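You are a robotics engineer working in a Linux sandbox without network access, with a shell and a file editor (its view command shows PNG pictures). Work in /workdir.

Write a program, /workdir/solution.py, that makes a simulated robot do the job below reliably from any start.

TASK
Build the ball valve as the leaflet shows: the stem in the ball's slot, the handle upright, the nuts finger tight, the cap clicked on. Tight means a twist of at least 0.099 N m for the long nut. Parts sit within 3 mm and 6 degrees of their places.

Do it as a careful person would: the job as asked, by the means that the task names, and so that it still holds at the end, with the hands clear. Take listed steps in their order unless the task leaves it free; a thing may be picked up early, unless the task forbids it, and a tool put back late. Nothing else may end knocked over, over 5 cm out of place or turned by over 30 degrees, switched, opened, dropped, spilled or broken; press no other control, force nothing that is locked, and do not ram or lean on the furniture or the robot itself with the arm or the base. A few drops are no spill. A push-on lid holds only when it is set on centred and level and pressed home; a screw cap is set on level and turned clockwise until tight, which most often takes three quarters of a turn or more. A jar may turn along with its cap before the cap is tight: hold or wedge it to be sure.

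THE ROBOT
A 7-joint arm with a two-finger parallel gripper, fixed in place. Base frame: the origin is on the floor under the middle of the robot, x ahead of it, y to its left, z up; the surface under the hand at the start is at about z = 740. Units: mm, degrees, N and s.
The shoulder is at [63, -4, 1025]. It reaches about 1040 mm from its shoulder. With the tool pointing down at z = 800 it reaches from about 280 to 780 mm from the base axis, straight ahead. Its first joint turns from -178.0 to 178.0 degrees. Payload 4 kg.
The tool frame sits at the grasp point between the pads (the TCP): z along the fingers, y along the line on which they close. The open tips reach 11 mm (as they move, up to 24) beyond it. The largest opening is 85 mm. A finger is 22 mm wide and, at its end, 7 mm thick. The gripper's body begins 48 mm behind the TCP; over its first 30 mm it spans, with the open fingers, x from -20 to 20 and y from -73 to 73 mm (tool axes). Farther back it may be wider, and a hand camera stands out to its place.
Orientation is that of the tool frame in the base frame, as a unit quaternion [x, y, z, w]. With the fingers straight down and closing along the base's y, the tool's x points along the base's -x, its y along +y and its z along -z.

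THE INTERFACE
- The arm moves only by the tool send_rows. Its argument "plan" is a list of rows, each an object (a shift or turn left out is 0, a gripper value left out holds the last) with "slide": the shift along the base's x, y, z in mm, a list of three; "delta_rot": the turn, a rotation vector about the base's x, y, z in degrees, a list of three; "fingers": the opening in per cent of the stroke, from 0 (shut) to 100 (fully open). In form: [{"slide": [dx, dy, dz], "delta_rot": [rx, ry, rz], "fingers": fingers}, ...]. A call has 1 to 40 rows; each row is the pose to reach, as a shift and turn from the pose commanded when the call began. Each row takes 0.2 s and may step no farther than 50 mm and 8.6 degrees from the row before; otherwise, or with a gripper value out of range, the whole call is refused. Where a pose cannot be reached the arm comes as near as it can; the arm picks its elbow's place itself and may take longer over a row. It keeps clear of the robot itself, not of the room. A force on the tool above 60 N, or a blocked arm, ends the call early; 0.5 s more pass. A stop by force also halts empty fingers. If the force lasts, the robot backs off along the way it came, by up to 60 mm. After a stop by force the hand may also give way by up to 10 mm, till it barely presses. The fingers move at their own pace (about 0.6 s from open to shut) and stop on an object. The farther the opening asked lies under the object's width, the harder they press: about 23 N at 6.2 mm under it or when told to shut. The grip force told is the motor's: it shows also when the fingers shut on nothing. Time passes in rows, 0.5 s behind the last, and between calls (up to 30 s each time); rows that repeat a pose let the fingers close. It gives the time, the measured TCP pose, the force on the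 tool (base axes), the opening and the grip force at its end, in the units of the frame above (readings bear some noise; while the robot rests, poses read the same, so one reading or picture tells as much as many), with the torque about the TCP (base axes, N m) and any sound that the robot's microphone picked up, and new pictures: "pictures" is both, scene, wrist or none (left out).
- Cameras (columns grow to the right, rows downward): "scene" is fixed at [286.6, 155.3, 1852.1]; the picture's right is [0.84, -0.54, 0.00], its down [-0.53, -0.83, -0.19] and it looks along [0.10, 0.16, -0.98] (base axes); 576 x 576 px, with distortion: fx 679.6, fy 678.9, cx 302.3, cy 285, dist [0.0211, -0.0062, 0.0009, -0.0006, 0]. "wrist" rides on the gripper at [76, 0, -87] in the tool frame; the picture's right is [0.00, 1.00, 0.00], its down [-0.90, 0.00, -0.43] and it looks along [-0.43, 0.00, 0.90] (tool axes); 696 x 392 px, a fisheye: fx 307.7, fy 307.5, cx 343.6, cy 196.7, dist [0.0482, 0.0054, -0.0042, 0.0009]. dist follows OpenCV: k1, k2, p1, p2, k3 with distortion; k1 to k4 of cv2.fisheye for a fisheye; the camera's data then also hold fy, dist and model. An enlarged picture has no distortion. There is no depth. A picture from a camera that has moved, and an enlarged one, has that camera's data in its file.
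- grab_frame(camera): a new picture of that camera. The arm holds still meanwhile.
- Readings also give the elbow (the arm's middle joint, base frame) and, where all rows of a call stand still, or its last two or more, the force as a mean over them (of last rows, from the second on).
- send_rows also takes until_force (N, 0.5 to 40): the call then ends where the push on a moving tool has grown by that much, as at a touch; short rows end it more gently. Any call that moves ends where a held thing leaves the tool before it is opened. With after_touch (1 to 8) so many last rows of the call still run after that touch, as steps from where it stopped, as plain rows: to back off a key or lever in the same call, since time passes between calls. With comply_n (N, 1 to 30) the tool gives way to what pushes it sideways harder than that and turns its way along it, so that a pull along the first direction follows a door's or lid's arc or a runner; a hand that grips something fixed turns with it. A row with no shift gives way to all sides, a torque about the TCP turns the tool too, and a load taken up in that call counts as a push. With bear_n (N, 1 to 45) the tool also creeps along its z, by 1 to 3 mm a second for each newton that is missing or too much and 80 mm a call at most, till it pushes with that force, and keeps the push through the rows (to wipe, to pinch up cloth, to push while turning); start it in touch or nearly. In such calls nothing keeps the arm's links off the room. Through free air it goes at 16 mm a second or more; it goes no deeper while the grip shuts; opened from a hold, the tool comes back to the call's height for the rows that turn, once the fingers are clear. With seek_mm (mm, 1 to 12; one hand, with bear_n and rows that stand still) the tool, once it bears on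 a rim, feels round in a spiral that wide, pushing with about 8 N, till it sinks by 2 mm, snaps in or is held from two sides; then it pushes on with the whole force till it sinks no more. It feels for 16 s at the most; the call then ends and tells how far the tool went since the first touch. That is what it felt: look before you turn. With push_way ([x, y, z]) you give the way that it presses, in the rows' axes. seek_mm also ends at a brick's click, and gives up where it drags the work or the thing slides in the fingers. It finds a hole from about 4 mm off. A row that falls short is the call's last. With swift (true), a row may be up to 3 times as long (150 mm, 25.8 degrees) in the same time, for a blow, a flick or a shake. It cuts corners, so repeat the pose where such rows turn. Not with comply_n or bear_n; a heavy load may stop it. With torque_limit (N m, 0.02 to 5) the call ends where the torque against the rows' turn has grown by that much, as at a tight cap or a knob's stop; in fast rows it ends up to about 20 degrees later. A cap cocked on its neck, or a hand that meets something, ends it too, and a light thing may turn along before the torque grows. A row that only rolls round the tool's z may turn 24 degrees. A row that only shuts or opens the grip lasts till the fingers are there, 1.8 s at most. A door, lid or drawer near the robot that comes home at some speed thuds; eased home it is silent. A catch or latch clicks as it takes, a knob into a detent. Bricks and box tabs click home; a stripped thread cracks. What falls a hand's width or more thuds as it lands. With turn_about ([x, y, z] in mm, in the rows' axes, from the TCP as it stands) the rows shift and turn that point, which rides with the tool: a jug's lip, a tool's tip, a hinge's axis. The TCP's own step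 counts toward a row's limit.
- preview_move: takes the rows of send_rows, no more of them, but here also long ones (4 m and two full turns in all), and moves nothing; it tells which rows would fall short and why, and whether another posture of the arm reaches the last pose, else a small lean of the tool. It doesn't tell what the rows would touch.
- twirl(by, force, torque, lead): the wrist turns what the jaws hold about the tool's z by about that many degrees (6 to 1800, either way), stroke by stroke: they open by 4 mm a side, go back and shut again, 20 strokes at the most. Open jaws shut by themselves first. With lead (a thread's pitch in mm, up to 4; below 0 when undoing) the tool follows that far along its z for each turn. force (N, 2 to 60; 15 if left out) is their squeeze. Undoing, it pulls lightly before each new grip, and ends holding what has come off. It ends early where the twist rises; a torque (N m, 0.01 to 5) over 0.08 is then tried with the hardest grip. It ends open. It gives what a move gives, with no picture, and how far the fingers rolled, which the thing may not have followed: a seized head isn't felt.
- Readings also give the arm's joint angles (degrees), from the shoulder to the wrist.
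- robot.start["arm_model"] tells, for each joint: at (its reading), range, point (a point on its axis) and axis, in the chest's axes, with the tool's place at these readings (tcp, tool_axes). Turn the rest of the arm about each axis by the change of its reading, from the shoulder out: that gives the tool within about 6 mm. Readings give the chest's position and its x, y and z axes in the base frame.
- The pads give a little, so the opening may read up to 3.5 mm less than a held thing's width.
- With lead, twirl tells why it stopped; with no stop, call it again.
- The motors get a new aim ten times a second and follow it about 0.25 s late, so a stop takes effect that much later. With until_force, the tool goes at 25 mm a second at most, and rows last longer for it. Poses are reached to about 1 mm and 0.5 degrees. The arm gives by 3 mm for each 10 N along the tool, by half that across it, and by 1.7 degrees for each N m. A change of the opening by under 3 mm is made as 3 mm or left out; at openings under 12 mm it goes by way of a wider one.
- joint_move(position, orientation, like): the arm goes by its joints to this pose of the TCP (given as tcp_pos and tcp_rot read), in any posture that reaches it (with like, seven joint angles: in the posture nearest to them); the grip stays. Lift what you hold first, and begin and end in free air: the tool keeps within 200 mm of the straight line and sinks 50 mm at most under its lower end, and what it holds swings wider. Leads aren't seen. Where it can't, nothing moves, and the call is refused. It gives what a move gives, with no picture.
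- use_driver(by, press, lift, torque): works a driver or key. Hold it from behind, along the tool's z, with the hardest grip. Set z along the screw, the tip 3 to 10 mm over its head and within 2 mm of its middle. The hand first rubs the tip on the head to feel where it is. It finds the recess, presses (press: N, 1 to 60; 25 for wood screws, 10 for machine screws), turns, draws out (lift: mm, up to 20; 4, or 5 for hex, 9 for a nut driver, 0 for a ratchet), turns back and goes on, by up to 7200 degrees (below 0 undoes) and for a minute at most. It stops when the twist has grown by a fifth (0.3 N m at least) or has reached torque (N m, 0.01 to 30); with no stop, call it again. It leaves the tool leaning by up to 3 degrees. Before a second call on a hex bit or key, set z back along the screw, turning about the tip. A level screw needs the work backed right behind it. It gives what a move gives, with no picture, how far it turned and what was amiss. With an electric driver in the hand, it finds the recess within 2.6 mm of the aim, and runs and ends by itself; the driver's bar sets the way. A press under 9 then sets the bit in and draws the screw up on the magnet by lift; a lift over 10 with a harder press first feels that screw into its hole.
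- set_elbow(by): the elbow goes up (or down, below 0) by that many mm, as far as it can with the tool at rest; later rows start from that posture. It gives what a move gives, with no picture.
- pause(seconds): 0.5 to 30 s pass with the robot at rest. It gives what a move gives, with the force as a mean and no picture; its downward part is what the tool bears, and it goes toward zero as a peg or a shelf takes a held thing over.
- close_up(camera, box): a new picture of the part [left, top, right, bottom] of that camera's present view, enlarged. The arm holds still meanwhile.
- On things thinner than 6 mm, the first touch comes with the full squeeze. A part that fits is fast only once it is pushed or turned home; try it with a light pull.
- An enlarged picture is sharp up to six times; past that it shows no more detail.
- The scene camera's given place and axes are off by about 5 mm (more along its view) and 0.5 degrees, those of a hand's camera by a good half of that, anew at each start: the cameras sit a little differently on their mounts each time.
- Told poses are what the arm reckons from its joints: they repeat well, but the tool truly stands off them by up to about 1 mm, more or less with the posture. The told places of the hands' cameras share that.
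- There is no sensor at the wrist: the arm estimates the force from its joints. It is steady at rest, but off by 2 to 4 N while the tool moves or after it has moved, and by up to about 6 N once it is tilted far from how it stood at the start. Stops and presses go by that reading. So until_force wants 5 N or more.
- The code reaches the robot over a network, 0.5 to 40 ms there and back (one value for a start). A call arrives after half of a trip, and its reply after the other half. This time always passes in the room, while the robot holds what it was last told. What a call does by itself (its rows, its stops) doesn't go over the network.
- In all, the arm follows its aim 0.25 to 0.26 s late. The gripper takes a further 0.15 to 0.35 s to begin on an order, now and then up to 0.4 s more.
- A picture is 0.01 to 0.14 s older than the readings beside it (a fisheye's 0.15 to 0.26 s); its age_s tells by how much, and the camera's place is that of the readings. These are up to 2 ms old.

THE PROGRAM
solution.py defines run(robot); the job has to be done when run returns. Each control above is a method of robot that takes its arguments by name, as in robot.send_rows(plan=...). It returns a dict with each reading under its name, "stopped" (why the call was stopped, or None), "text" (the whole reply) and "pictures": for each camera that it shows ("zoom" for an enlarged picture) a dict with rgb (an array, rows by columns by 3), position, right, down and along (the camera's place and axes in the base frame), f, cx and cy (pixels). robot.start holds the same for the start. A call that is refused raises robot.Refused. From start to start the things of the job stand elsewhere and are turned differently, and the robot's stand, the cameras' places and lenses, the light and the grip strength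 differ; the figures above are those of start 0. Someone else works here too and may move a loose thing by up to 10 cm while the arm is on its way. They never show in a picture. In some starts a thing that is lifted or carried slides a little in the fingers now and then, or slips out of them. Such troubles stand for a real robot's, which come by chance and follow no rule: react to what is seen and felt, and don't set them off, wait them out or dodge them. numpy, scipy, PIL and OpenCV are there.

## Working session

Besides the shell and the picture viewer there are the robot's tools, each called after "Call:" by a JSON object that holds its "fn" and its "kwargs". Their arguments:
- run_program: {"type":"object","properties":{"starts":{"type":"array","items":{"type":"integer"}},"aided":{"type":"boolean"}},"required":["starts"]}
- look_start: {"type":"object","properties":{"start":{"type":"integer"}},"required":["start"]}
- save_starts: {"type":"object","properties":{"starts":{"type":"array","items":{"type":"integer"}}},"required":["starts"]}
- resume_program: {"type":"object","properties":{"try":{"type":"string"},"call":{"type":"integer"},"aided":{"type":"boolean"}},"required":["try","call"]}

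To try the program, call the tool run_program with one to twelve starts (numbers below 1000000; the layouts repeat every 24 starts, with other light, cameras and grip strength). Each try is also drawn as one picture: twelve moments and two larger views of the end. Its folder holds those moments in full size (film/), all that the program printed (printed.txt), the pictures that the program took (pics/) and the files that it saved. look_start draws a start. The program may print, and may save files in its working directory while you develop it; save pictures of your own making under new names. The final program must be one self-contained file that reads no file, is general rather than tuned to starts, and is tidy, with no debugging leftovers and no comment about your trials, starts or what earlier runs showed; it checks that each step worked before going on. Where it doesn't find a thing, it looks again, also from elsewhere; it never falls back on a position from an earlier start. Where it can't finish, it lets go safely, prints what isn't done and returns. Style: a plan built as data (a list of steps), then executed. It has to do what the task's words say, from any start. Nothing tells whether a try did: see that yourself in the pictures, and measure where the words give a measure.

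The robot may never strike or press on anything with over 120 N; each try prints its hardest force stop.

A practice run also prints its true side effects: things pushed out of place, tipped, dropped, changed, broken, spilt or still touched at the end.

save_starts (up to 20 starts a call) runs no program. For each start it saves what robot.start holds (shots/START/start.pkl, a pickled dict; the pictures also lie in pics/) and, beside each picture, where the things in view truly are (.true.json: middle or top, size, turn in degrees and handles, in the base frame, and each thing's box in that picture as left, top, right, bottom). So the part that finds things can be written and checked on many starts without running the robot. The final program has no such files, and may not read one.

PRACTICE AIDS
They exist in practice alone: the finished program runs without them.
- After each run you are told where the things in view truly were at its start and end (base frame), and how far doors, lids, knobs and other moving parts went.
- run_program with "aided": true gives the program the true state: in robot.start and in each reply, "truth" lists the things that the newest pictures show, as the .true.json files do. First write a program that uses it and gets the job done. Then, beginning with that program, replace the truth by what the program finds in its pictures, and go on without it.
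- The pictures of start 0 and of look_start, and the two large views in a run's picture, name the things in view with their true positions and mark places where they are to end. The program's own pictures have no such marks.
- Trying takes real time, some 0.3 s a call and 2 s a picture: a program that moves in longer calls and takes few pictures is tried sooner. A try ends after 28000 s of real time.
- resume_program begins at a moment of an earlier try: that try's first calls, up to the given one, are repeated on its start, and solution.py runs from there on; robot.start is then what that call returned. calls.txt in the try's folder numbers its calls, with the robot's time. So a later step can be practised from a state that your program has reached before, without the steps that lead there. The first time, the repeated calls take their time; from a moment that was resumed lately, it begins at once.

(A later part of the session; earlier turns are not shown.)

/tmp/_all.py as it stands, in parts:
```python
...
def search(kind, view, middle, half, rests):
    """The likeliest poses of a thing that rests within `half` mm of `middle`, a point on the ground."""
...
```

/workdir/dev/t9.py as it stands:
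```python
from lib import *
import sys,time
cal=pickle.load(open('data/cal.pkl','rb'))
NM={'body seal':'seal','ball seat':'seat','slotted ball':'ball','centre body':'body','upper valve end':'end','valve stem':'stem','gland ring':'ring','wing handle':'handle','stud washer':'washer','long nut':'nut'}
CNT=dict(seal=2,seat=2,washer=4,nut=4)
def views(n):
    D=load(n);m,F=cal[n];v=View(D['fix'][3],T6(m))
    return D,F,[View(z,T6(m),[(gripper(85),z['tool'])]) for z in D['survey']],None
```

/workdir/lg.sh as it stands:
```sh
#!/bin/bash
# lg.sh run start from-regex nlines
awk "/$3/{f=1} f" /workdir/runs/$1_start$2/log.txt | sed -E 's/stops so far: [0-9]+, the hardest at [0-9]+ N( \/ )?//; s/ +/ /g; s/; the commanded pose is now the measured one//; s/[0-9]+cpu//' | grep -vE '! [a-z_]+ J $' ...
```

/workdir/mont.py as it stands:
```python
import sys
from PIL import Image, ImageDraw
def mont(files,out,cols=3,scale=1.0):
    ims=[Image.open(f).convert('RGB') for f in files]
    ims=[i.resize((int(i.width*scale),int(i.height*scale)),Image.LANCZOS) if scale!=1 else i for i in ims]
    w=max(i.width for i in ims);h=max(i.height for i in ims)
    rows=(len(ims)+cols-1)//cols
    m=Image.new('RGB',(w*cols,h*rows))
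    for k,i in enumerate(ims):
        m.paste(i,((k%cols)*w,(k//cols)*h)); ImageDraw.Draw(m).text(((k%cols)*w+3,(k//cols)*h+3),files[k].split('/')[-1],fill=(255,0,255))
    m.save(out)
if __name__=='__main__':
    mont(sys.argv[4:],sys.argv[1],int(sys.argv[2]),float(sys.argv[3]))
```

```bash
cd /workdir; cat dev/e18.py; for s in 2 4 5 7; do grep -hE "TRY|RESULT|try" runs/028_start$s/log.txt | cut -c1-200 | head -14; done
```

```text
def EXP(job):
    job.missing=Counter(washer=4);job.set_up();arm=job.arm;b=job.bench;kind=KINDS['washer']
    ws=[t for t in b.loose if rel(t.pose)[2]<11]
    ws=[t for t in ws if job.locate(t) and rel(t.pose)[2]<9.5]
    w=max(ws,key=lambda t:-rel(t.pose)[1]);home=w.pose.copy()
    yaw=heading(b.fixture[:3,1])+180
    S=[('a',3,(17.0,)),('a',3,(16.5,)),('a',3,(16.0,)),('a',1.0,(17,13.7)),('a',8,(17,13.7)),('t',3,4),('t',3,9),('a',1.0,(16.5,))]
    floor=None
    for m,d,c in S*3:
        try:
            v=job.peek(w.place,45,0);f=b.spot(kind,[(v,b.ground(w.place),35)],kind.rests,but=w);w.pose=placed(f[0][1],np.r_[f[0][1][:2,3],home[2,3]])
            w.pose,_=fit(WASHER,placed(home,w.place),[v],(2,2,.01,.01,.01,.01))
            G=pinching(w.place,yaw,0,1,17.4)
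            job.travel(G@shift(z=-25),23)
            if floor is None:
                arm.go(shift(z=-5)@G,step=3);job.robot.pause(seconds=.5);arm.go(arm.aim);floor=arm.pose[2,3]+.3;log('floor',floor-G[2,3],arm.force);arm.go(G@shift(z=-10))
            G[2,3]=floor
            arm.go(shift(z=-d)@G,step=4);arm.go(arm.aim)
            z=lambda:f'z{dif(arm.pose,G)[2]} F{arm.force[2]:.0f} op{arm.opening} g{arm.state["grip_force"]}'
            o=[z()]
            if m=='a':
                for k in c: arm.grip(k);o.append(z())
                arm.follow([arm.aim]*3);o.append(z())
            else:
                arm.state=job.robot.twirl(by=-6,force=c,lead=-0.1);arm.aim=arm.pose;o.append(z())
            if arm.state['grip_force']>1: snap(f'{m}{d}{c}',arm.look(w.place,12),[])
            arm.move(UP*(d+20),step=10);o.append('LIFT '+z())
            arm.follow([shift(*b.fixture[:3,0]*x)@arm.aim for x in (40,80,40,0)*2]);o.append(f'op{arm.opening} g{arm.state["grip_force"]}')
            v=arm.look(w.place+UP*20,14);Hp=arm.pose@inv(G)@w.pose;ag=fit(WASHER,Hp,[v],(2,1,2,3,3,3))[1];nm=snap('lifted',v,[])
            ok=ag>.45
            log('TRY',m,d,c,' | '.join(o),round(ag,2),nm,'OK' if ok else 'fail')
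            if ok: arm.go(shift(*(home-w.pose)[:3,3]+UP)@G,step=6);w.pose=home.copy()
            arm.grip(24);arm.move(UP*30)
        except (Setback,TypeError,IndexError,job.robot.Refused) as e: log('X',repr(e))
[79 107s] TRY a 3 (17.0,) z-0.6 F7 op23.2 g0.1 | z-0.4 F6 op17.6 g3.9 | z-0.4 F6 op17.6 g3.6 | LIFT z19.6 F-1 op17.6 g3.6 | op17.6 g3.5 0.81 s010 OK
[96 128s] TRY a 3 (16.5,) z-0.7 F6 op23.2 g0.0 | z-0.4 F7 op17.6 g5.7 | z-0.4 F7 op17.6 g5.4 | LIFT z19.6 F-0 op17.6 g5.5 | op17.6 g6.0 0.81 s013 OK
[111 147s] TRY a 3 (16.0,) z-0.4 F6 op23.2 g0.1 | z-0.2 F6 op17.2 g4.2 | z2.0 F7 op2.8 g0.1 | LIFT z19.7 F0 op15.9 g0.1 | op15.9 g0.1 0.06 s015 fail
[126 167s] TRY a 1.0 (17, 13.7) z-0.4 F3 op23.6 g0.0 | z-0.2 F1 op17.6 g0.8 | z2.4 F1 op13.2 g0.0 | z2.4 F1 op13.2 g0.0 | LIFT z23.1 F-1 op13.2 g0.1 | op13.2 g0.0 0.16 s017 fail
[143 188s] TRY a 8 (17, 13.7) z-0.7 F13 op23.6 g0.3 | z-0.4 F14 op17.6 g0.0 | z-0.3 F15 op16.4 g18.9 | z-0.3 F15 op16.4 g18.8 | LIFT z19.9 F-0 op16.4 g18.5 | op16.4 g18.4 0.8 s020 OK
[159 208s] TRY t 3 4 z-0.3 F7 op23.2 g0.1 | z2.2 F1 op0.0 g24.6 | LIFT z26.1 F0 op0.0 g24.9 | op0.0 g24.8 0.0 s023 fail
[174 226s] TRY t 3 9 z-0.6 F6 op22.8 g0.1 | z1.9 F1 op0.0 g26.7 | LIFT z25.3 F-1 op0.0 g27.2 | op0.0 g26.4 0.0 s026 fail
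[188 244s] TRY a 1.0 (16.5,) z-0.6 F5 op22.8 g0.1 | z-0.4 F5 op17.2 g1.1 | z-0.4 F5 op17.2 g0.2 | LIFT z19.2 F-0 op17.2 g1.2 | op17.2 g0.5 0.8 s028 OK
[203 264s] TRY a 3 (17.0,) z-0.5 F7 op22.8 g0.2 | z-0.1 F7 op16.8 g0.0 | z-0.1 F7 op16.8 g0.1 | LIFT z20.0 F-1 op16.8 g0.0 | op16.8 g0.1 0.14 s030 fail
[219 283s] TRY a 3 (16.5,) z-0.5 F8 op23.2 g0.0 | z-0.3 F6 op16.8 g3.5 | z-0.3 F7 op16.8 g4.2 | LIFT z20.3 F0 op16.8 g3.9 | op16.8 g3.7 0.79 s033 OK
[236 304s] TRY a 3 (16.0,) z-0.5 F8 op22.8 g0.0 | z-0.3 F7 op16.8 g5.1 | z-0.3 F8 op16.8 g4.4 | LIFT z20.0 F-1 op16.8 g4.7 | op16.8 g5.0 0.75 s036 OK
[254 325s] TRY a 1.0 (17, 13.7) z-0.6 F5 op22.8 g0.1 | z-0.3 F4 op16.8 g0.0 | z-0.3 F3 op16.4 g16.6 | z-0.3 F3 op16.4 g19.3 | LIFT z19.9 F-2 op16.4 g19.7 | op16.4 g19.4 0.79 s039 OK
[272 346s] TRY a 8 (17, 13.7) z-0.5 F16 op23.6 g1.5 | z-0.2 F15 op16.4 g2.5 | z-0.2 F15 op16.4 g18.1 | z-0.2 F14 op16.4 g18.3 | LIFT z19.8 F1 op16.4 g18.1 | op16.4 g17.7 0.8 s042 OK
[288 367s] TRY t 3 4 z-0.5 F7 op23.2 g0.0 | z2.1 F3 op0.0 g26.3 | LIFT z25.4 F0 op0.0 g26.3 | op0.0 g26.6 0.0 s045 fail
[78 112s] TRY a 3 (17.0,) z-0.2 F4 op23.6 g0.3 | z-0.1 F5 op16.8 g0.9 | z-0.1 F5 op16.8 g1.2 | LIFT z20.9 F-1 op16.8 g0.7 | op16.8 g0.8 0.82 s010 OK
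[94 138s] TRY a 3 (16.5,) z-0.3 F4 op22.8 g0.2 | z0.3 F2 op16.4 g26.1 | z2.5 F1 op16.8 g0.6 | LIFT z25.3 F-1 op16.8 g0.0 | op16.8 g0.1 0.11 s012 fail
[108 161s] TRY a 3 (16.0,) z-0.4 F6 op22.8 g0.0 | z2.6 F0 op16.4 g0.0 | z2.6 F-0 op16.4 g0.0 | LIFT z25.3 F-2 op16.4 g0.1 | op16.4 g0.2 0.15 s014 fail
[125 185s] TRY a 1.0 (17, 13.7) z-0.4 F3 op23.2 g0.2 | z0.1 F4 op16.4 g8.5 | z0.2 F5 op16.4 g17.3 | z0.2 F5 op16.4 g17.8 | LIFT z11.5 F-1 op10.0 g0.0 | op14.0 g0.1 0.09 s017 fail
[142 211s] TRY a 8 (17, 13.7) z-1.1 F10 op28.8 g6.2 | z-0.3 F10 op17.2 g1.3 | z-0.2 F12 op16.4 g18.4 | z-0.2 F12 op16.4 g19.2 | LIFT z20.4 F-1 op16.4 g18.5 | op16.4 g18.9 0.24 s020 fail
[155 235s] TRY t 3 4 z-0.3 F5 op23.2 g0.1 | z0.4 F-1 op25.2 g0.1 | LIFT z22.9 F-2 op25.2 g0.1 | op25.2 g0.0 0.03 s022 fail
[168 259s] TRY t 3 9 z-0.2 F5 op23.2 g0.5 | z0.5 F-1 op25.2 g0.2 | LIFT z23.8 F-1 op25.2 g0.1 | op25.2 g0.0 0.11 s024 fail
[182 280s] TRY a 1.0 (16.5,) z-0.1 F1 op23.2 g0.2 | z-0.2 F2 op16.4 g0.6 | z-0.2 F2 op16.4 g0.1 | LIFT z20.4 F0 op16.4 g0.8 | op16.4 g0.5 0.78 s026 OK
[197 303s] TRY a 3 (17.0,) z-0.1 F6 op23.6 g0.8 | z-0.1 F6 op16.8 g0.0 | z-0.1 F6 op16.4 g0.1 | LIFT z20.1 F0 op16.8 g0.0 | op16.8 g0.0 0.17 s028 fail
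[211 325s] TRY a 3 (16.5,) z-0.1 F5 op22.4 g0.2 | z-0.1 F4 op16.4 g1.2 | z-0.1 F4 op16.4 g1.0 | LIFT z20.0 F-1 op16.4 g1.8 | op16.4 g1.6 0.78 s030 OK
[228 350s] TRY a 3 (16.0,) z-0.4 F4 op22.8 g0.2 | z-0.2 F9 op22.0 g5.4 | z0.1 F6 op16.4 g29.4 | LIFT z2.6 F-2 op16.4 g13.3 | op16.4 g13.1 0.77 s033 OK
[246 375s] TRY a 1.0 (17, 13.7) z-0.3 F0 op22.8 g0.1 | z-0.1 F3 op17.2 g0.3 | z-0.1 F2 op16.4 g18.6 | z-0.1 F2 op16.4 g18.6 | LIFT z20.1 F-0 op16.4 g18.8 | op16.4 g18.4 0.75 s036 OK
[264 400s] TRY a 8 (17, 13.7) z-0.4 F11 op22.8 g0.6 | z-0.3 F13 op16.8 g0.3 | z-0.2 F13 op16.4 g16.7 | z-0.2 F13 op16.4 g16.5 | LIFT z20.2 F-1 op16.4 g16.3 | op16.4 g16.9 0.76 s039 OK
[278 426s] TRY t 3 4 z-0.2 F4 op22.8 g0.0 | z0.5 F-1 op25.2 g0.1 | LIFT z23.0 F-1 op25.2 g0.1 | op25.2 g0.0 0.08 s041 fail
[77 109s] TRY a 3 (17.0,) z-0.2 F5 op22.8 g0.5 | z0.2 F1 op16.8 g0.0 | z0.2 F0 op16.8 g0.0 | LIFT z22.4 F-2 op16.8 g0.1 | op16.8 g0.0 0.15 s009 fail
[93 128s] TRY a 3 (16.5,) z-0.2 F5 op23.6 g0.0 | z0.2 F6 op16.4 g8.5 | z0.3 F6 op16.4 g8.9 | LIFT z19.7 F-2 op16.4 g7.7 | op16.4 g8.2 0.82 s012 OK
[110 150s] TRY a 3 (16.0,) z0.0 F4 op23.2 g0.1 | z0.1 F0 op16.4 g2.5 | z0.1 F-0 op16.4 g2.7 | LIFT z22.9 F-1 op16.4 g1.9 | op16.4 g1.9 0.82 s015 OK
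[128 171s] TRY a 1.0 (17, 13.7) z-0.2 F2 op23.6 g0.4 | z0.1 F3 op16.4 g8.0 | z0.1 F3 op16.4 g18.5 | z0.2 F3 op16.4 g17.5 | LIFT z19.8 F-1 op16.4 g17.7 | op16.4 g17.3 0.81 s018 OK
[146 194s] TRY a 8 (17, 13.7) z-0.2 F12 op23.6 g0.0 | z0.0 F11 op16.8 g9.1 | z0.0 F11 op16.8 g18.8 | z0.0 F11 op16.8 g18.2 | LIFT z20.2 F-1 op16.8 g18.4 | op16.8 g18.2 0.82 s021 OK
[162 214s] TRY t 3 4 z-0.1 F5 op22.8 g0.0 | z2.3 F-1 op0.0 g25.9 | LIFT z26.1 F-1 op0.0 g26.1 | op0.0 g25.8 0.0 s024 fail
[177 232s] TRY t 3 9 z0.1 F5 op22.8 g0.2 | z2.4 F-0 op0.0 g25.7 | LIFT z25.9 F-2 op0.0 g25.3 | op0.0 g26.0 0.0 s027 fail
[191 251s] TRY a 1.0 (16.5,) z-0.2 F2 op22.8 g0.1 | z0.0 F3 op16.8 g0.1 | z0.0 F3 op16.8 g0.4 | LIFT z20.1 F-1 op16.8 g0.2 | op16.8 g0.0 0.16 s029 fail
[207 272s] TRY a 3 (17.0,) z-0.1 F3 op22.8 g0.0 | z0.4 F4 op16.4 g10.6 | z0.4 F4 op16.4 g10.3 | LIFT z19.3 F-2 op16.8 g0.0 | op16.8 g0.0 0.15 s032 fail
[223 293s] TRY a 3 (16.5,) z-0.1 F4 op22.8 g0.1 | z0.3 F0 op16.4 g0.8 | z0.3 F-1 op16.4 g1.4 | LIFT z23.2 F-2 op16.4 g1.2 | op16.4 g0.9 0.82 s035 OK
[240 314s] TRY a 3 (16.0,) z-0.2 F5 op23.2 g0.4 | z-0.1 F5 op25.6 g0.0 | z0.3 F5 op16.4 g2.7 | LIFT z19.7 F-1 op16.4 g3.2 | op16.4 g2.5 0.81 s038 OK
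[258 337s] TRY a 1.0 (17, 13.7) z-0.1 F2 op23.2 g0.1 | z0.5 F3 op16.4 g7.4 | z0.5 F3 op16.4 g17.4 | z0.5 F3 op16.4 g17.9 | LIFT z3.5 F-2 op13.6 g0.0 | op13.6 g0.0 0.22 s041 fail
[275 357s] TRY a 8 (17, 13.7) z-0.3 F11 op22.8 g0.7 | z0.1 F12 op17.6 g1.7 | z0.1 F12 op16.4 g17.9 | z0.1 F12 op16.4 g18.0 | LIFT z19.6 F-2 op16.4 g18.6 | op16.4 g18.3 0.82 s044 OK
[291 379s] TRY t 3 4 z-0.0 F5 op23.6 g0.0 | z2.7 F-1 op0.0 g25.7 | LIFT z26.3 F-1 op0.0 g26.4 | op0.0 g26.0 0.0 s047 fail
[79 114s] TRY a 3 (17.0,) z-0.6 F8 op22.8 g0.1 | z-0.6 F7 op26.7 g0.9 | z0.0 F7 op17.5 g1.9 | LIFT z11.8 F0 op16.8 g0.1 | op16.8 g0.0 0.1 s010 fail
[93 136s] TRY a 3 (16.5,) z-0.3 F5 op22.8 g0.6 | z0.0 F6 op17.2 g0.8 | z0.0 F6 op17.2 g0.7 | LIFT z20.3 F-0 op16.8 g0.0 | op16.8 g0.0 0.15 s012 fail
[109 155s] TRY a 3 (16.0,) z-0.4 F7 op22.8 g0.0 | z0.0 F6 op16.8 g6.9 | z0.0 F6 op16.8 g8.1 | LIFT z19.6 F-1 op16.8 g7.7 | op16.8 g7.7 0.78 s015 OK
[127 177s] TRY a 1.0 (17, 13.7) z-0.3 F3 op23.1 g0.1 | z-0.1 F4 op17.2 g0.4 | z-0.1 F4 op16.5 g18.6 | z-0.1 F4 op16.5 g19.3 | LIFT z12.5 F1 op6.9 g0.0 | op13.9 g0.0 0.05 s018 fail
[144 205s] TRY a 8 (17, 13.7) z2.2 F18 op28.4 g6.0 | z4.5 F20 op21.4 g6.2 | z6.3 F23 op17.2 g3.7 | z6.5 F24 op15.8 g3.7 | LIFT z20.3 F1 op13.5 g0.0 | op13.5 g0.0 0.13 s021 fail
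[159 224s] TRY t 3 4 z-0.5 F7 op23.1 g0.0 | z2.0 F0 op0.0 g17.0 | LIFT z25.5 F-0 op0.0 g16.5 | op0.0 g17.6 0.0 s024 fail
[174 243s] TRY t 3 9 z-0.4 F6 op23.1 g0.0 | z2.0 F2 op0.0 g15.4 | LIFT z25.3 F1 op0.0 g15.1 | op0.0 g15.3 0.0 s027 fail
[188 260s] TRY a 1.0 (16.5,) z-0.4 F3 op22.8 g0.1 | z-0.1 F4 op16.8 g0.6 | z-0.1 F3 op16.8 g0.7 | LIFT z20.1 F-0 op16.8 g0.0 | op16.8 g0.0 0.17 s029 fail
[204 280s] TRY a 3 (17.0,) z-0.4 F7 op23.1 g0.0 | z-0.1 F8 op16.8 g11.3 | z-0.1 F8 op16.8 g11.7 | LIFT z19.7 F-0 op16.8 g11.3 | op16.8 g11.5 0.82 s032 OK
[219 299s] TRY a 3 (16.5,) z-0.3 F7 op23.1 g0.1 | z-0.1 F7 op16.8 g0.0 | z-0.1 F7 op16.8 g0.0 | LIFT z19.8 F1 op16.8 g0.0 | op16.5 g0.1 0.12 s034 fail
[235 319s] TRY a 3 (16.0,) z5.0 F15 op25.7 g3.2 | z7.1 F18 op17.2 g2.9 | z7.5 F19 op16.5 g2.1 | LIFT z19.4 F1 op15.5 g0.0 | op15.5 g0.0 0.12 s037 fail
[252 341s] TRY a 1.0 (17, 13.7) z-0.4 F2 op23.1 g0.4 | z-0.2 F2 op17.2 g0.1 | z0.2 F5 op16.5 g18.7 | z0.2 F5 op16.5 g19.4 | LIFT z11.5 F0 op13.9 g0.1 | op13.9 g0.0 0.08 s040 fail
[269 367s] TRY a 8 (17, 13.7) z-0.6 F14 op23.1 g0.5 | z0.0 F15 op16.5 g6.7 | z0.0 F15 op16.5 g6.1 | z0.0 F15 op16.5 g6.0 | LIFT z20.3 F0 op16.5 g6.4 | op16.5 g6.1 0.82 s043 OK
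[285 388s] TRY t 3 4 z-0.3 F6 op23.1 g0.1 | z2.2 F1 op0.0 g11.1 | LIFT z14.0 F-1 op0.0 g14.8 | op0.0 g14.7 0.0 s046 fail
```

```bash
cd /workdir; for s in 0 5 7 8 13; do echo "-- $s"; grep -E "SETBACK|left the tool" runs/027_start$s/log.txt | grep -v "pick SETBACK\|line_up SETBACK" | sed -E 's/^\[[0-9]+ [0-9]+s\] +//' | cut -c1-90 | sort | uniq -c | sort -rn | head -8; done; grep -h "line_up firm" runs/027_start{5,7,8}/log.txt | awk '{print}' | sed -E 's/ +/ /g' | python3 -c "
import sys,re
for l in sys.stdin:
    m=re.search(r'firm ([\d.]+) \[(.*?)\] slid ([\d.]+) \[(.*?)\]',l)
    if float(m[3])>float(m[1])+0.06: print(l[:150].strip())
" | head -20
```

```text
-- 0
      8 SETBACK no body was found
      2 SETBACK the seal does not go in
      2 ! send_rows stopped in row 4: the held thing left the tool; the commanded pose is now the 
      1 SETBACK the fingers did not close on the body
      1 SETBACK the body slipped out of the fingers
-- 5
     10 SETBACK the handle does not go in
      4 SETBACK the washer slipped out of the fingers
      3 ! send_rows stopped in row 2: the held thing left the tool; the commanded pose is now the 
      2 ! send_rows stopped in row 5: the held thing left the tool; the commanded pose is now the 
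      1 SETBACK the fingers did not close on the washer
      1 ! send_rows stopped in row 4: the held thing left the tool; the commanded pose is now the 
      1 ! send_rows stopped in row 1: the held thing left the tool; the commanded pose is now the 
      1 ! send_rows stopped in row 10: the held thing left the tool; the commanded pose is now the
-- 7
      8 SETBACK the fingers did not close on the washer
      6 ! send_rows stopped in row 1: the held thing left the tool; the commanded pose is now the 
      3 ! send_rows stopped in row 2: the held thing left the tool; the commanded pose is now the 
      2 SETBACK the washer slipped out of the fingers
      2 ! send_rows stopped in row 4: the held thing left the tool; the commanded pose is now the 
      1 SETBACK the seal slipped out of the fingers
      1 SETBACK the seal does not go in
      1 ! send_rows stopped in row 3: the held thing left the tool; the commanded pose is now the 
-- 8
     10 SETBACK the handle does not go in
      4 ! send_rows stopped in row 2: the held thing left the tool; the commanded pose is now the 
      2 SETBACK the washer slipped out of the fingers
      2 ! send_rows stopped in row 4: the held thing left the tool; the commanded pose is now the 
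-- 13
      7 SETBACK the washer slipped out of the fingers
      7 ! send_rows stopped in row 2: the held thing left the tool; the commanded pose is now the 
      6 SETBACK the washer does not go in
      4 SETBACK the end does not go in
      2 ! send_rows stopped in row 4: the held thing left the tool; the commanded pose is now the 
      1 ! send_rows stopped in row 6: the held thing left the tool; the commanded pose is now the 
      1 ! send_rows stopped in row 5: the held thing left the tool; the commanded pose is now the 
      1 ! send_rows stopped in row 3: the held thing left the tool; the commanded pose is now the 
[53 108s] line_up firm 0.5 [-2.6 -0. 0. -0. 0. -0. ] slid 0.77 [-4.7 -1.1 3.6 -1.1 -4.5 -0.3] onto 0.59 [ 0. -0.1 -0. 0. ] op 4.8 s003
[142 238s] line_up firm 0.59 [-0.4 -0. -0. 0. -0. 0. ] slid 0.72 [ 1. 0.1 -1.7 -0.1 -0. 0.2] onto 0.56 [ 0. -0. -0. -0.] op 41.2 s019
[252 384s] line_up firm 0.31 [-0.7 -0.4 -0. -0. -0. 0. ] slid 0.38 [-1.5 -1.2 3.9 -0.9 2.3 0.2] onto 0.63 [-0.1 -0.1 0. 0. ] op 4.0 s042
[402 627s] line_up firm 0.64 [-1. -0.6 -0. 0. -0. 0. ] slid 0.71 [ 1.2 -0.8 -2.4 0.1 -2. 0. ] onto 0.62 [-0.2 0.3 0. 0.1] op 16.8 s066
[561 870s] line_up firm 0.69 [ 0.5 0.2 0. 0. -0. -0. ] slid 0.77 [ 2.2 0.2 -1.6 0. -3.6 0. ] onto 0.69 [-0.1 0. -0. 0. ] op 18.0 s097
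[606 930s] line_up firm 0.44 [0.3 0.7 0. 0. 0. 0. ] slid 0.76 [ 0.8 0.8 1.1 0.1 15.7 0. ] onto 0.75 [-0.2 0. -0. -0. ] op 12.8 s105
[674 1037s] line_up firm 0.66 [ 0.9 -1.1 0. -0. -0. -0. ] slid 0.75 [ 0.1 -1.5 1.2 -0.1 0.5 -0.1] onto 0.63 [ 0. -0.1 0. 0. ] op 12.8 s116
[858 2104s] line_up firm 0.78 [-0.4 0.2 0. 0. -0. 0. ] slid 0.86 [-1.5 0.1 1.4 0. 0.3 0.1] onto 0.62 [-0.3 -0.1 -0. -0. ] op 21.6 s140
[862 2107s] line_up firm 0.78 [-0.1 0.1 0. 0. -0. 0. ] slid 0.85 [-1.2 0.1 1.5 0. 0.5 0.1] onto 0.73 [-0.2 -0.4 -0. 0. ] op 21.6 s141
[893 2148s] line_up firm 0.59 [-0. 0.2 -0. -0. 0. -0. ] slid 0.67 [ 0.7 0.2 -0.8 -0.2 0. -0.1] onto 0.89 [-0. 1.2 0. 0. ] op 18.4 s147
[898 2153s] line_up firm 0.55 [-0. -0.1 -0. 0. 0. -0. ] slid 0.7 [ 1.4 -0.2 -1.7 -0.1 -0.2 -0.1] onto 0.91 [0. 0.8 0. 0. ] op 18.4 s148
[1008 2262s] line_up firm 0.61 [-0.9 -0.5 -0. -0. 0. -0. ] slid 0.69 [-0.1 -0.6 -1. -0.3 -0.1 -0.2] onto 0.84 [0.1 1.4 0. 0. ] op 18.4 s169
[1083 2339s] line_up firm 0.59 [ 0.1 -0.1 0. 0. -0. -0. ] slid 0.68 [-0.9 -0.1 1.2 0.6 0.6 -0.1] onto 0.34 [ 0.4 -0.8 -0. 0. ] op 18.4 s183
[1153 2409s] line_up firm 0.58 [ 0.1 -0.1 0. 0. -0. 0. ] slid 0.7 [-0.5 -0.1 0.7 -0. -0.4 0.1] onto 0.88 [0.4 0.4 0. 0. ] op 18.4 s196
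[1223 2480s] line_up firm 0.56 [ 0.5 0.3 0. 0. -0. 0. ] slid 0.68 [-0.6 0.3 1.5 0.2 0.3 -0.1] onto 0.89 [0.4 0.8 0. 0. ] op 18.4 s209
[1238 2494s] line_up firm 0.61 [-0.5 -0.2 0. 0. -0. -0. ] slid 0.67 [-1.2 -0.4 0.8 0.1 0.1 0.1] onto 0.85 [0.6 0.6 0. 0. ] op 18.4 s212
[1303 2560s] line_up firm 0.61 [ 0.7 0.2 0. -0. -0. -0. ] slid 0.69 [-0.9 0.3 2.1 0.4 0.6 0. ] onto 0.89 [ 0.2 -0.2 -0. 0. ] op 18.4 s224
[1313 2570s] line_up firm 0.61 [ 0.9 0.8 0. -0. -0. 0. ] slid 0.68 [-0.6 1.1 1.9 0.3 0.6 0.1] onto 0.85 [0.5 0.3 0. 0. ] op 18.4 s226
[1373 2633s] line_up firm 0.57 [-0. 0.2 0. 0. -0. -0. ] slid 0.69 [-1. 0.2 1.4 0.3 0.3 -0.1] onto 0.89 [-0.1 1.1 0. -0. ] op 18.4 s237
[1429 2691s] line_up firm 0.63 [ 0.5 0.6 -0. -0. 0. 0. ] slid 0.7 [ 0.5 0.9 0. 0.4 0.3 -0.2] onto 0.82 [-0.4 1.2 0. -0. ] op 18.4 s247Exception ignored on flushing sys.stdout:
BrokenPipeError: [Errno 32] Broken pipe
```

```bash
cd /workdir/dev; cat t16.py t20.py ed.py; ./../lg.sh 027 0 "== 0 " 24 250
```

```text
# offline planner test on the surveyed layouts
from lib import *
import sys,time
from multiprocessing import Pool
sv=pickle.load(open('data/sv.pkl','rb'));cal=pickle.load(open('data/cal.pkl','rb'))
class R: pass
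def one(n):
    r=R();r.start=load(n)['start'];j=Job(r);F=cal[n][1];b=j.bench=Bench(F);b.leaflet=sv[n][0];line=f'{n}:'
    for k,T in sv[n][1]:
        kind=KINDS[k];rest=max(kind.rests,key=lambda R:kind.upward(T,R)[2]);ax=kind.upward(T,rest)
        T=placed(turn(*unit(np.cross(ax,UP))*angle_between(ax,UP))@T,b.ground(T[:3,3])+UP*(rest[2,3]+8*(k=='seal' or (k=='washer' and 46<apply(inv(F),T[:3,3])[1]<83 and abs(wrap(apply(inv(F),T[:3,3])[0]-160,50))<4))));b.loose.append(Thing(kind,T))
    t0=time.time()
    for title,a,*d in PLAN:
        if a is not Job.build: continue
        p=d[0];th=[t for t in b.loose if t.kind.name==p.kind][0];t=time.time()
        if p.kind=='seat': th.pose=placed(p.goal,th.place)
        if p.kind=='ball': th.pose=th.pose@turn(z=37*n)
        line+=' '+p.kind
        for _ in range(3):
            r=j.plan_fit(th,p);tl=lambda T:f'{np.degrees(np.arctan2(-T[2,0],-T[2,2])):.0f}'
            if r: line+=f'({tl(r[0].pose)},{r[0].opening-r[0].hold.width:.0f})';break
            r=j.plan_aside(th,p)
            if not r: line+='!!!';break
            line+=f'[{tl(r[0].pose)}>{tl(r[1]@inv(r[0].carry))},{r[0].opening-r[0].hold.width:.0f}]';th.pose=r[1]
        if time.time()-t>8: line+=f'<{time.time()-t:.0f}s>'
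        b.loose.remove(th);b.built.append(Thing(th.kind,F@p.goal))
    print(line.replace('(0,10)','').replace('(-0,10)',''),round(time.time()-t0),flush=True)
if __name__=='__main__': Pool(2).map(one,list(map(int,sys.argv[1:])) or range(24),1)
from lib import *
import sys,time
sv=pickle.load(open('data/sv.pkl','rb'));cal=pickle.load(open('data/cal.pkl','rb'))
class R: pass
def setup(n):
    r=R();r.start=load(n)['start'];j=Job(r);F=cal[n][1];b=j.bench=Bench(F);b.leaflet=sv[n][0]
    for k,T in sv[n][1]:
        kind=KINDS[k];rest=max(kind.rests,key=lambda R:kind.upward(T,R)[2]);ax=kind.upward(T,rest)
        T=placed(turn(*unit(np.cross(ax,UP))*angle_between(ax,UP))@T,b.ground(T[:3,3])+UP*(rest[2,3]+8*(k=='seal' or (k=='washer' and 46<apply(inv(F),T[:3,3])[1]<83 and abs(wrap(apply(inv(F),T[:3,3])[0]-160,50))<4))));b.loose.append(Thing(kind,T))
    return j,b,F
if __name__=='__main__':
  for n in map(int,sys.argv[1:]):
    j,b,F=setup(n);print('layout',n,'fixture',F[:3,3],heading(F[:3,0]),'shoulder',j.arm.shoulder,j.arm.upper,j.arm.fore,j.arm.hand)
    for t in b.loose:
        if t.kind.name in('nut','cap','ring'):
            T=inv(F)@t.pose;print(t.kind.name,T[:3,3],'axis',round(heading(T[:3,2])),'r',round(norm((t.place-j.arm.shoulder)[:2])),'axis vs radial',round(wrap(heading(t.pose[:3,2])-heading(t.place-j.arm.shoulder))))
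    print([apply(inv(F),s)[:2].round() for s in b.free_spots(F[:3,3],j.arm.shoulder)])
def P(f): return '/workdir/dev/src/'+f+('' if f.endswith('.py') else '.py') if not f.startswith('/') else f
def sub(f,a,b):
    s=open(P(f)).read();assert s.count(a)==1,(f,a,s.count(a));open(P(f),'w').write(s.replace(a,b))
def cut(f,a,b,new):
    s=open(P(f)).read();i=s.index(a);j=s.index(b,i+1) if b else len(s);open(P(f),'w').write(s[:i]+new+s[j:])
[0 0s] == 0 find the fixture and the parts
[18 32s] calibrate [0.58 1.37 1.83] [-0.07 0.27 -0.03] [434.98 435.96 739.62] [ 0.11 0.01 -45. ] 0.71
[36 55s] spot body [0.17, 0.11, 0.04, 0.03]  
[36 55s] spot end [0.71, 0.13, 0.07, 0.07, 0.06, 0.05]  
[36 55s] spot seat [0.86, 0.86, 0.19, 0.12, 0.11, 0.07]  
[36 55s] spot seal [0.93, 0.86, 0.1, 0.02, 0.01, 0.01]  
[36 55s] spot ball [0.37, 0.16, 0.13, 0.12, 0.1, 0.09]  
[36 55s] spot stem [0.53, 0.35, 0.27, 0.24, 0.23, 0.23]  
[36 55s] spot handle [0.68, 0.02, 0.01, 0.01, 0.01, 0.0]  
[36 55s] spot ring [0.79, 0.02, 0.02, 0.01, 0.01, 0.0]  
[36 55s] spot washer [0.91, 0.9, 0.88, 0.83, 0.62, 0.61]  
[36 55s] spot nut [0.79, 0.74, 0.67, 0.59, 0.54, 0.35]  
[36 55s] spot cap [0.55, 0.23, 0.23, 0.22, 0.21, 0.2]  
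[36 55s] survey  end[-290, -185] seat[-142, -56] seat[-62, -104] seal[-254, 62] seal[-168, 60] ball[-120, -187] stem[158, -104] handle[261, -100] ring[209, -100] washer[280, 25] washer[232, 25] washer[209, 64] washer[173, 62] nut[25, -117] nut[47, 96
[36 55s] == 1 lower seal
[39 90s] spot seal [0.86]  s000
[42 93s] measure seal 0.81 [-169.2 60. 15.3 -0.1 -0. 46.3] fits [0.84, 0.83, 0.84, 0.81] true-est [ 0.86 -0.53 -0.2 ] tilt 0 yaw -2  s001
[42 93s] plan_fit w7 s3 o17 pick yaw 96 tilt -10 roll -106 -> [-0. 0. 39.2] yaw 170 tilt -10 roll -19 
[47 101s] guarded end off [ 0.5 0.3 -0.2] F [-0.57 1.27 0.5 ]
[51 105s] pick 0.85 moved [ 0.1 -0. 0. 0. -0. -0. ] op 3.9 carry [-0.96 0. 1.38] s002
[54 109s] line_up firm 0.15 [-1.3 -0.1 -0. 0. 0. 0. ] slid 0.87 [ -7.9 0.2 -0.4 0. -17.9 -0. ] onto 0.63 [ 0.1 -0.3 -0. 0. ] op 3.9 s003
[56 114s] guarded STOP off [1. 1.3 8.6] F [ 0.42 2.97 -0.4 ] part [ 1. 0.8 61.6]
[58 115s] line_up firm 0.93 [ 0.2 -0.1 -0. -0. -0. -0. ] slid 0.92 [ 0.2 -0.1 -0.1 0. -0.2 0. ] onto 0.62 [-0. -0.1 -0. 0. ] op 3.9 s004
[60 118s] guarded STOP off [ 1.1 0.9 14. ] F [ 1.91 0.63 -1.8 ] part [ 1.1 0.9 62.7]
```

```bash
cd /workdir; ls runs/027_start0/pics | head -40; grep -E "spot body|measure body|body" runs/027_start0/log.txt | cut -c1-200 | head -30; cat dev/t11.py
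```

```text
000_scene.json
000_scene.png
000_wrist.json
000_wrist.png
004_zoom.json
004_zoom.png
009_zoom.json
009_zoom.png
016_zoom.json
016_zoom.png
019_zoom.json
019_zoom.png
023_zoom.json
023_zoom.png
026_zoom.json
026_zoom.png
030_zoom.json
030_zoom.png
033_zoom.json
033_zoom.png
037_zoom.json
037_zoom.png
040_zoom.json
040_zoom.png
044_zoom.json
044_zoom.png
048_zoom.json
048_zoom.png
051_zoom.json
051_zoom.png
055_zoom.json
055_zoom.png
066_zoom.json
066_zoom.png
071_zoom.json
071_zoom.png
076_zoom.json
076_zoom.png
082_zoom.json
082_zoom.png
[36 55s]  spot body [0.17, 0.11, 0.04, 0.03] 2cpu 
[310 420s] == 4 centre body
[329 444s]  spot body [0.49, 0.17, 0.07, 0.05] 5cpu 
[329 444s] survey 49cpu body[104, -204] end[-290, -185] seat[-142, -56] stem[158, -105] handle[259, -101] ring[209, -100] washer[280, 25] washer[232, 24] washer[208, 64] washer[173, 62] nut[390, 95] n
[332 479s]  spot body [0.59] 1cpu s052
[335 483s]  measure body 0.53 [ 103.8 -204.3   21.8   -0.    -0.1  -82. ] fits [0.6, 0.6, 0.6, 0.56] true-est [-4.17 -1.41  2.  ] tilt 0 yaw -82 1cpu s053
[345 505s] pick SETBACK the fingers did not close on the body [0.64] s054
[345 505s] SETBACK the fingers did not close on the body
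[345 505s] == retry 4 centre body
[348 508s]  spot body [0.61] 1cpu s055
[351 512s]  measure body 0.58 [ 106.3 -206.    21.8   -0.    -0.1  -83.9] fits [0.65, 0.65, 0.66, 0.61] true-est [-3.8  -1.11  2.  ] tilt 0 yaw -84 1cpu s056
[405 574s] SETBACK the body slipped out of the fingers
[405 574s] == retry 4 centre body
[412 583s]  spot body [] 1cpu s068
[415 587s]  spot body [0.02] 1cpu s069
[433 606s]  spot body [0.14, 0.14, 0.1, 0.04, 0.04] 5cpu 
[433 606s] SETBACK no body was found
[433 606s] == retry 4 centre body
[454 663s]  spot body [0.15, 0.09, 0.02] 5cpu 
[454 663s] SETBACK no body was found
[454 663s] == retry 4 centre body
[476 719s]  spot body [0.15, 0.02] 5cpu 
[476 719s] SETBACK no body was found
[476 719s] == retry 4 centre body
[498 775s]  spot body [0.14, 0.08, 0.06, 0.02] 5cpu 
[498 775s] SETBACK no body was found
[498 775s] == retry 4 centre body
[519 830s]  spot body [0.16, 0.03, 0.02] 5cpu 
[519 830s] SETBACK no body was found
[519 830s] == retry 4 centre body
from t9 import *
from multiprocessing import Pool
cv2.setNumThreads(1)
def one(n):
    D,F,vs,cast=views(n);t=time.time();B=Bench(F);B.leaflet=find_leaflet(vs,F);line=f'{n} '
    for name,k in KINDS.items():
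        c=CNT.get(name,1);r=B.spot(k,[(v,np.r_[v.eye[:2],743],175) for v in vs],k.usual,c);line+=f' {name}'
        for i,(s,T) in enumerate(r[:c+1]):
            tr=[norm(T[:2,3]-x['centre'][:2]) for x in D['truth'] if NM[x['name']]==name]
            line+=(' ' if i<c else '|')+f'{s*100:.0f}'+('' if name in('nut','cap') or (tr and min(tr)<7)==(i<c) or (i>=c and not tr) else '?')
            if name in('cap','ball'): line+=str(apply(inv(F),T[:3,3])[:2].round().astype(int)).replace(' ',',')
            if name=='seat': line+='ud'[int(T[2,2]<0)]
            if i<c: B.loose.append(Thing(k,T))
    print(line,round(time.time()-t),flush=True);return n,(B.leaflet,[(t.kind.name,t.pose) for t in B.loose])
if __name__=='__main__':
    ns=list(map(int,sys.argv[1:])) or range(24)
    old=pickle.load(open('data/sv.pkl','rb')) if os.path.exists('data/sv.pkl') else {}
    old.update(dict(Pool(2).map(one,ns,1)));pickle.dump(old,open('data/sv.pkl','wb'))
```

```bash
cd /workdir; P=runs/027_start0/pics; python3 mont.py /tmp/a.png 3 0.7 $P/033_zoom.png $P/037_zoom.png $P/040_zoom.png $P/044_zoom.png $P/048_zoom.png $P/051_zoom.png; ./lg.sh 027 0 "retry 4" 40 170 | tail -32 | head -24
```

```text
[367 536s] line_up firm 0.11 [-0.1 -0. -0. -0. -0. -0. ] slid 0.61 [ -0.1 0.1 0.2 0.6 -14.4 -0.2] onto 0.54 [-0.1 -0.1 -0. 0. ] op 61.6 s059
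[369 539s] guarded STOP off [ 0.7 5.9 41.2] F [-0.71 2.97 -2.31] part [ 0.5 6. 105.5]
[372 542s] line_up firm 0.32 [1.2 0.2 0. 0. 0. 0. ] slid 0.64 [1.6 0. 0.3 0.1 1.6 1.5] onto 0.48 [-0.2 -0.1 -0. 0. ] op 62.4 s060
[374 544s] guarded STOP off [ 0.3 7. 41.5] F [ 0.07 1.77 -1. ] part [ 0.1 7.2 105.9]
[377 546s] line_up firm 0.59 [-0.5 0.1 -0. 0. -0. -0. ] slid 0.63 [-0.4 0.2 -0.3 0.1 -0.2 -0.1] onto 0.5 [ 0. -0.2 0. 0. ] op 61.9 s061
[379 549s] guarded STOP off [-0.6 6.5 41.7] F [-0.14 3.25 -1.61] part [ 0.1 6.4 106.1]
[382 551s] line_up firm 0.53 [-0. 0.1 -0. -0. -0. 0. ] slid 0.64 [ 0.2 0.2 -0.7 0.1 -0.3 -0. ] onto 0.48 [ 0.1 0.1 -0. -0. ] op 62.4 s062
[384 553s] guarded STOP off [ 1.4 6. 42.5] F [ 0.5 1.34 -1.7 ] part [ 0.5 6.2 106.9]
[387 556s] line_up firm 0.61 [-0.2 -0.3 -0. 0. -0. -0. ] slid 0.63 [-0.2 -0.4 -0.1 0.2 -0.1 -0.1] onto 0.51 [-0.1 -0. -0. -0. ] op 62.4 s063
[389 558s] guarded STOP off [ 0.2 6.7 42.6] F [-0.07 1.77 -1.4 ] part [ -0. 6. 107.]
[392 560s] line_up firm 0.57 [-0.1 0. -0. 0. -0. -0. ] slid 0.63 [-0.2 0. -0.2 0.2 -0.5 -0. ] onto 0.5 [-0. -0. -0. 0.] op 62.4 s064
[394 563s] guarded STOP off [ 0.4 4.5 42.6] F [ 0.92 2.75 -2.3 ] part [ 0.2 5.6 107. ]
[397 565s] line_up firm 0.54 [-0.3 -0.1 -0. 0. -0. -0. ] slid 0.63 [-0.5 -0.1 -0.1 0.2 -0.7 0. ] onto 0.51 [-0. 0. -0. -0.] op 62.4 s065
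[399 567s] guarded STOP off [-0.9 5.6 42.6] F [ 1.13 0.99 -1. ] part [ 0.2 4.5 106.9]
[402 569s] line_up firm 0.51 [ 0.1 0.5 -0. 0. -0. 0. ] slid 0.62 [-0.2 0.5 -0.2 0.4 -0.9 0.1] onto 0.53 [ 0.2 0.1 -0. -0. ] op 62.4 s066
[404 572s] guarded STOP off [ 2.1 5.5 36.4] F [-0.99 2.12 -0. ] part [ 0.9 6.9 100.7]
[405 574s] SETBACK the body slipped out of the fingers
[405 574s] == retry 4 centre body
[408 577s] inspect False [0.32, 0.2, 0.17] coat [0.8 0.91] [ 0. 0. 0. 0. 0. -0.] true-est [-1.48 -4.09 1.59] tilt 0 yaw -21 s067
[412 583s] spot body []  s068
[415 587s] spot body [0.02]  s069
[433 606s] spot body [0.14, 0.14, 0.1, 0.04, 0.04]  
[433 606s] spot end [0.73, 0.1, 0.05, 0.05, 0.05, 0.04]  
[433 606s] spot seat [0.86, 0.05, 0.04, 0.03, 0.02, 0.01]  
```

View /tmp/a.png

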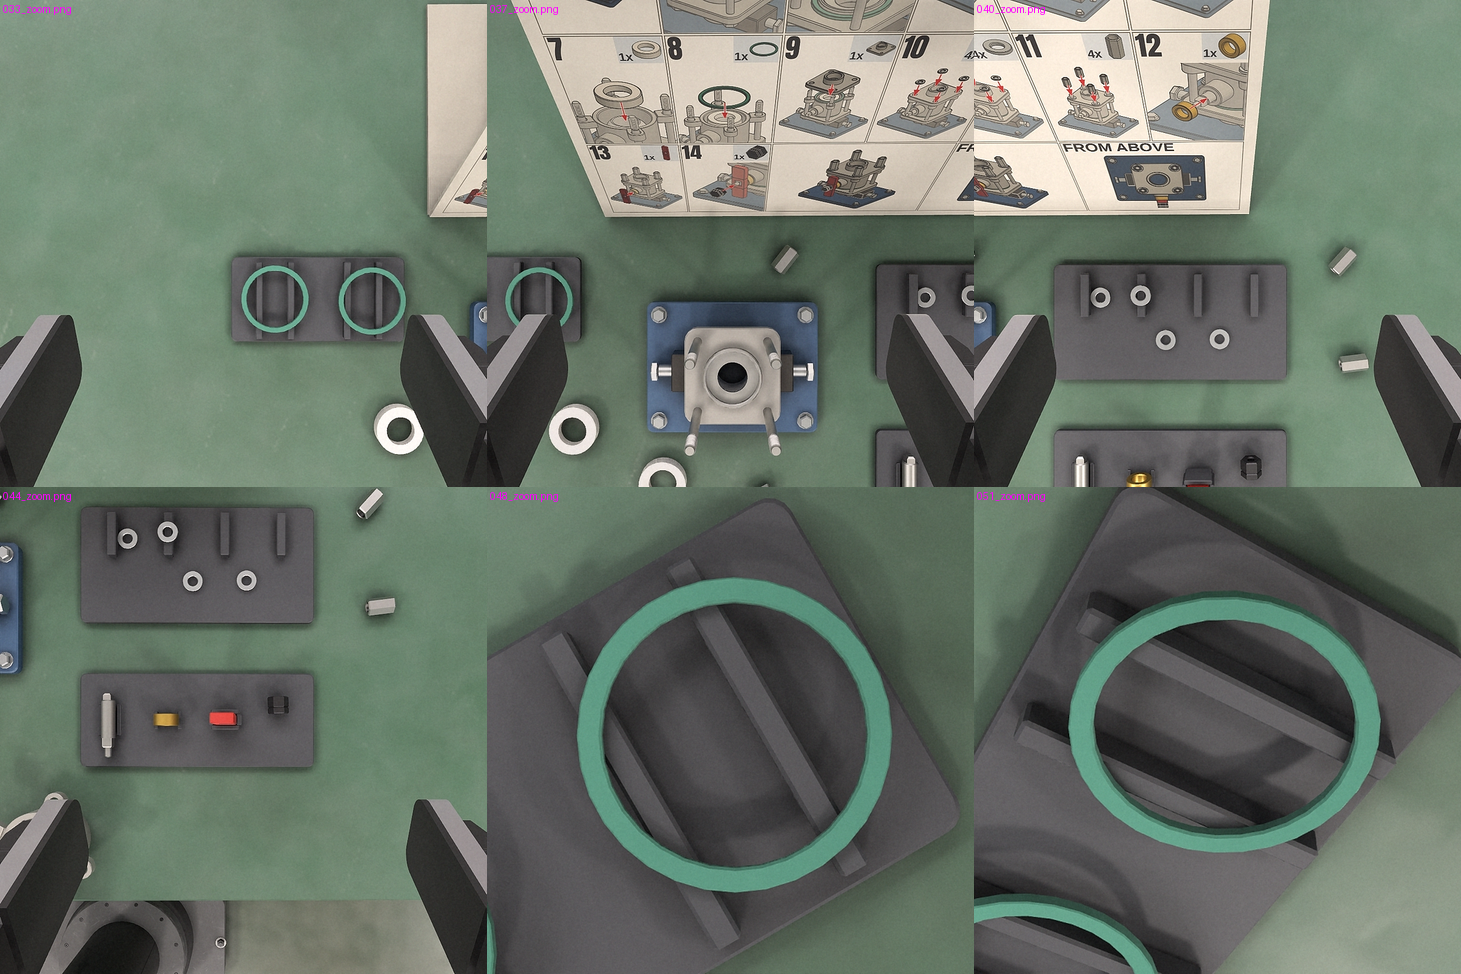

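```bash
cd /workdir; for s in 5 8 7 13; do echo "-- $s"; grep -B1 -A1 "left the tool" runs/027_start$s/log.txt | sed -E 's/ +/ /g; s/; the commanded.*//; s/stopped in //' | cut -c1-135 | grep -v "^--" | grep -A1 -B1 -E "row ([4-9]|1[0-9])" | head -14; done
```

```text
-- 5
[63 123s] guarded STOP off [0. 0.4 5.1] F [-1.2 -0.07 0.1 ]
[68 130s] ! send_rows row 4: the held thing left the tool
[68 130s] push from [ 0. 0.4 63.4] [(0.5, 7), (1.8, 15), (2.3, 23), (2.6, 27), (1.9, 0)]
--
[301 449s] guarded end off [-0.7 0.1 2.6] F [-0.21 -0.21 1.9 ]
[306 455s] ! send_rows row 5: the held thing left the tool
[306 455s] push from [ -0.7 0.1 117.1] [(-0.7, 11), (-0.3, 20), (-0.1, 25), (-0.0, 27), (-0.7, -1)]
[309 462s] guarded end off [-0. 0.2 2.6] F [-0. -0.71 2.5 ]
[314 469s] ! send_rows row 5: the held thing left the tool
[314 469s] push from [ -0. 0.2 117.1] [(-0.4, 13), (-0.3, 20), (-0.2, 25), (-0.2, 28), (-0.3, -1)]
--
[364 566s] pick 0.74 moved [ 0.2 -0.4 -0. -0. 0. -0. ] op 16.4 carry [-0.97 0. -0.01] s059
[365 568s] ! send_rows row 10: the held thing left the tool
[365 568s] SETBACK the washer slipped out of the fingers
-- 8
[355 537s] guarded end off [ 0.7 -0.8 2.3] F [ 0.56 -1.27 0.8 ]
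[360 543s] ! send_rows row 4: the held thing left the tool
[360 543s] push from [ 0.7 -0.8 116.8] [(0.2, 12), (-0.1, 22), (0.1, 27), (0.1, 29), (-0.0, 0)]
[363 550s] guarded end off [ 0.2 -0.1 2.2] F [ 0.91 -0.92 3.3 ]
[368 556s] ! send_rows row 4: the held thing left the tool
[368 556s] push from [ 0.2 -0.1 116.7] [(-0.5, 14), (-0.4, 22), (-0.3, 27), (-0.2, 30), (-0.5, -1)]
-- 7
[163 236s] guarded STOP off [0. 0.3 8.5] F [ 1.27 -0.28 0.5 ]
[169 244s] ! send_rows row 4: the held thing left the tool
[169 244s] push from [ 0. 0.3 66.8] [(0.5, 9), (5.5, 13), (6.2, 21), (6.4, 26), (6.6, 30), (4.6, 1)]
[398 557s] guarded end off [-0.1 -0.2 2.5] F [ 1.05 -0.35 4.4 ]
[402 563s] ! send_rows row 4: the held thing left the tool
[402 563s] push from [ -0.1 -0.2 117. ] [(0.4, 13), (2.7, 20), (-0.9, 32), (-0.4, -1)]
-- 13
[74 141s] guarded end off [0.5 0. 2.2] F [0.4 0.4 2. ]
[78 146s] ! send_rows row 4: the held thing left the tool
[78 146s] push from [ 0.5 0. 60.5] [(0.4, 12), (0.6, 24), (0.8, 28), (0.0, -1)]
[608 877s] guarded STOP off [0. 0.9 7.8] F [ 1.1 -0.2 1. ]
[612 883s] ! send_rows row 4: the held thing left the tool
[612 883s] push from [ 0. 0.9 122.3] [(0.4, 11), (1.0, 22), (0.1, 29), (-0.7, 2)]
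[626 904s] guarded STOP off [ 0. -0.2 8.3] F [-0.2 1.2 0.9]
[632 912s] ! send_rows row 5: the held thing left the tool
[632 912s] push from [ 0. -0.2 122.8] [(0.9, 12), (0.4, 22), (0.6, 34), (3.1, 40), (2.8, 46), (2.4, 1)]
[635 918s] guarded STOP off [0.5 0.2 8.1] F [ 1.1 -0.4 0.3]
[642 929s] ! send_rows row 6: the held thing left the tool
[642 929s] push from [ 0.5 0.2 122.6] [(0.9, 10), (0.4, 20), (2.6, 29), (0.8, 43), (2.6, 42), (2.7, 46), (0.2, 1)]
```

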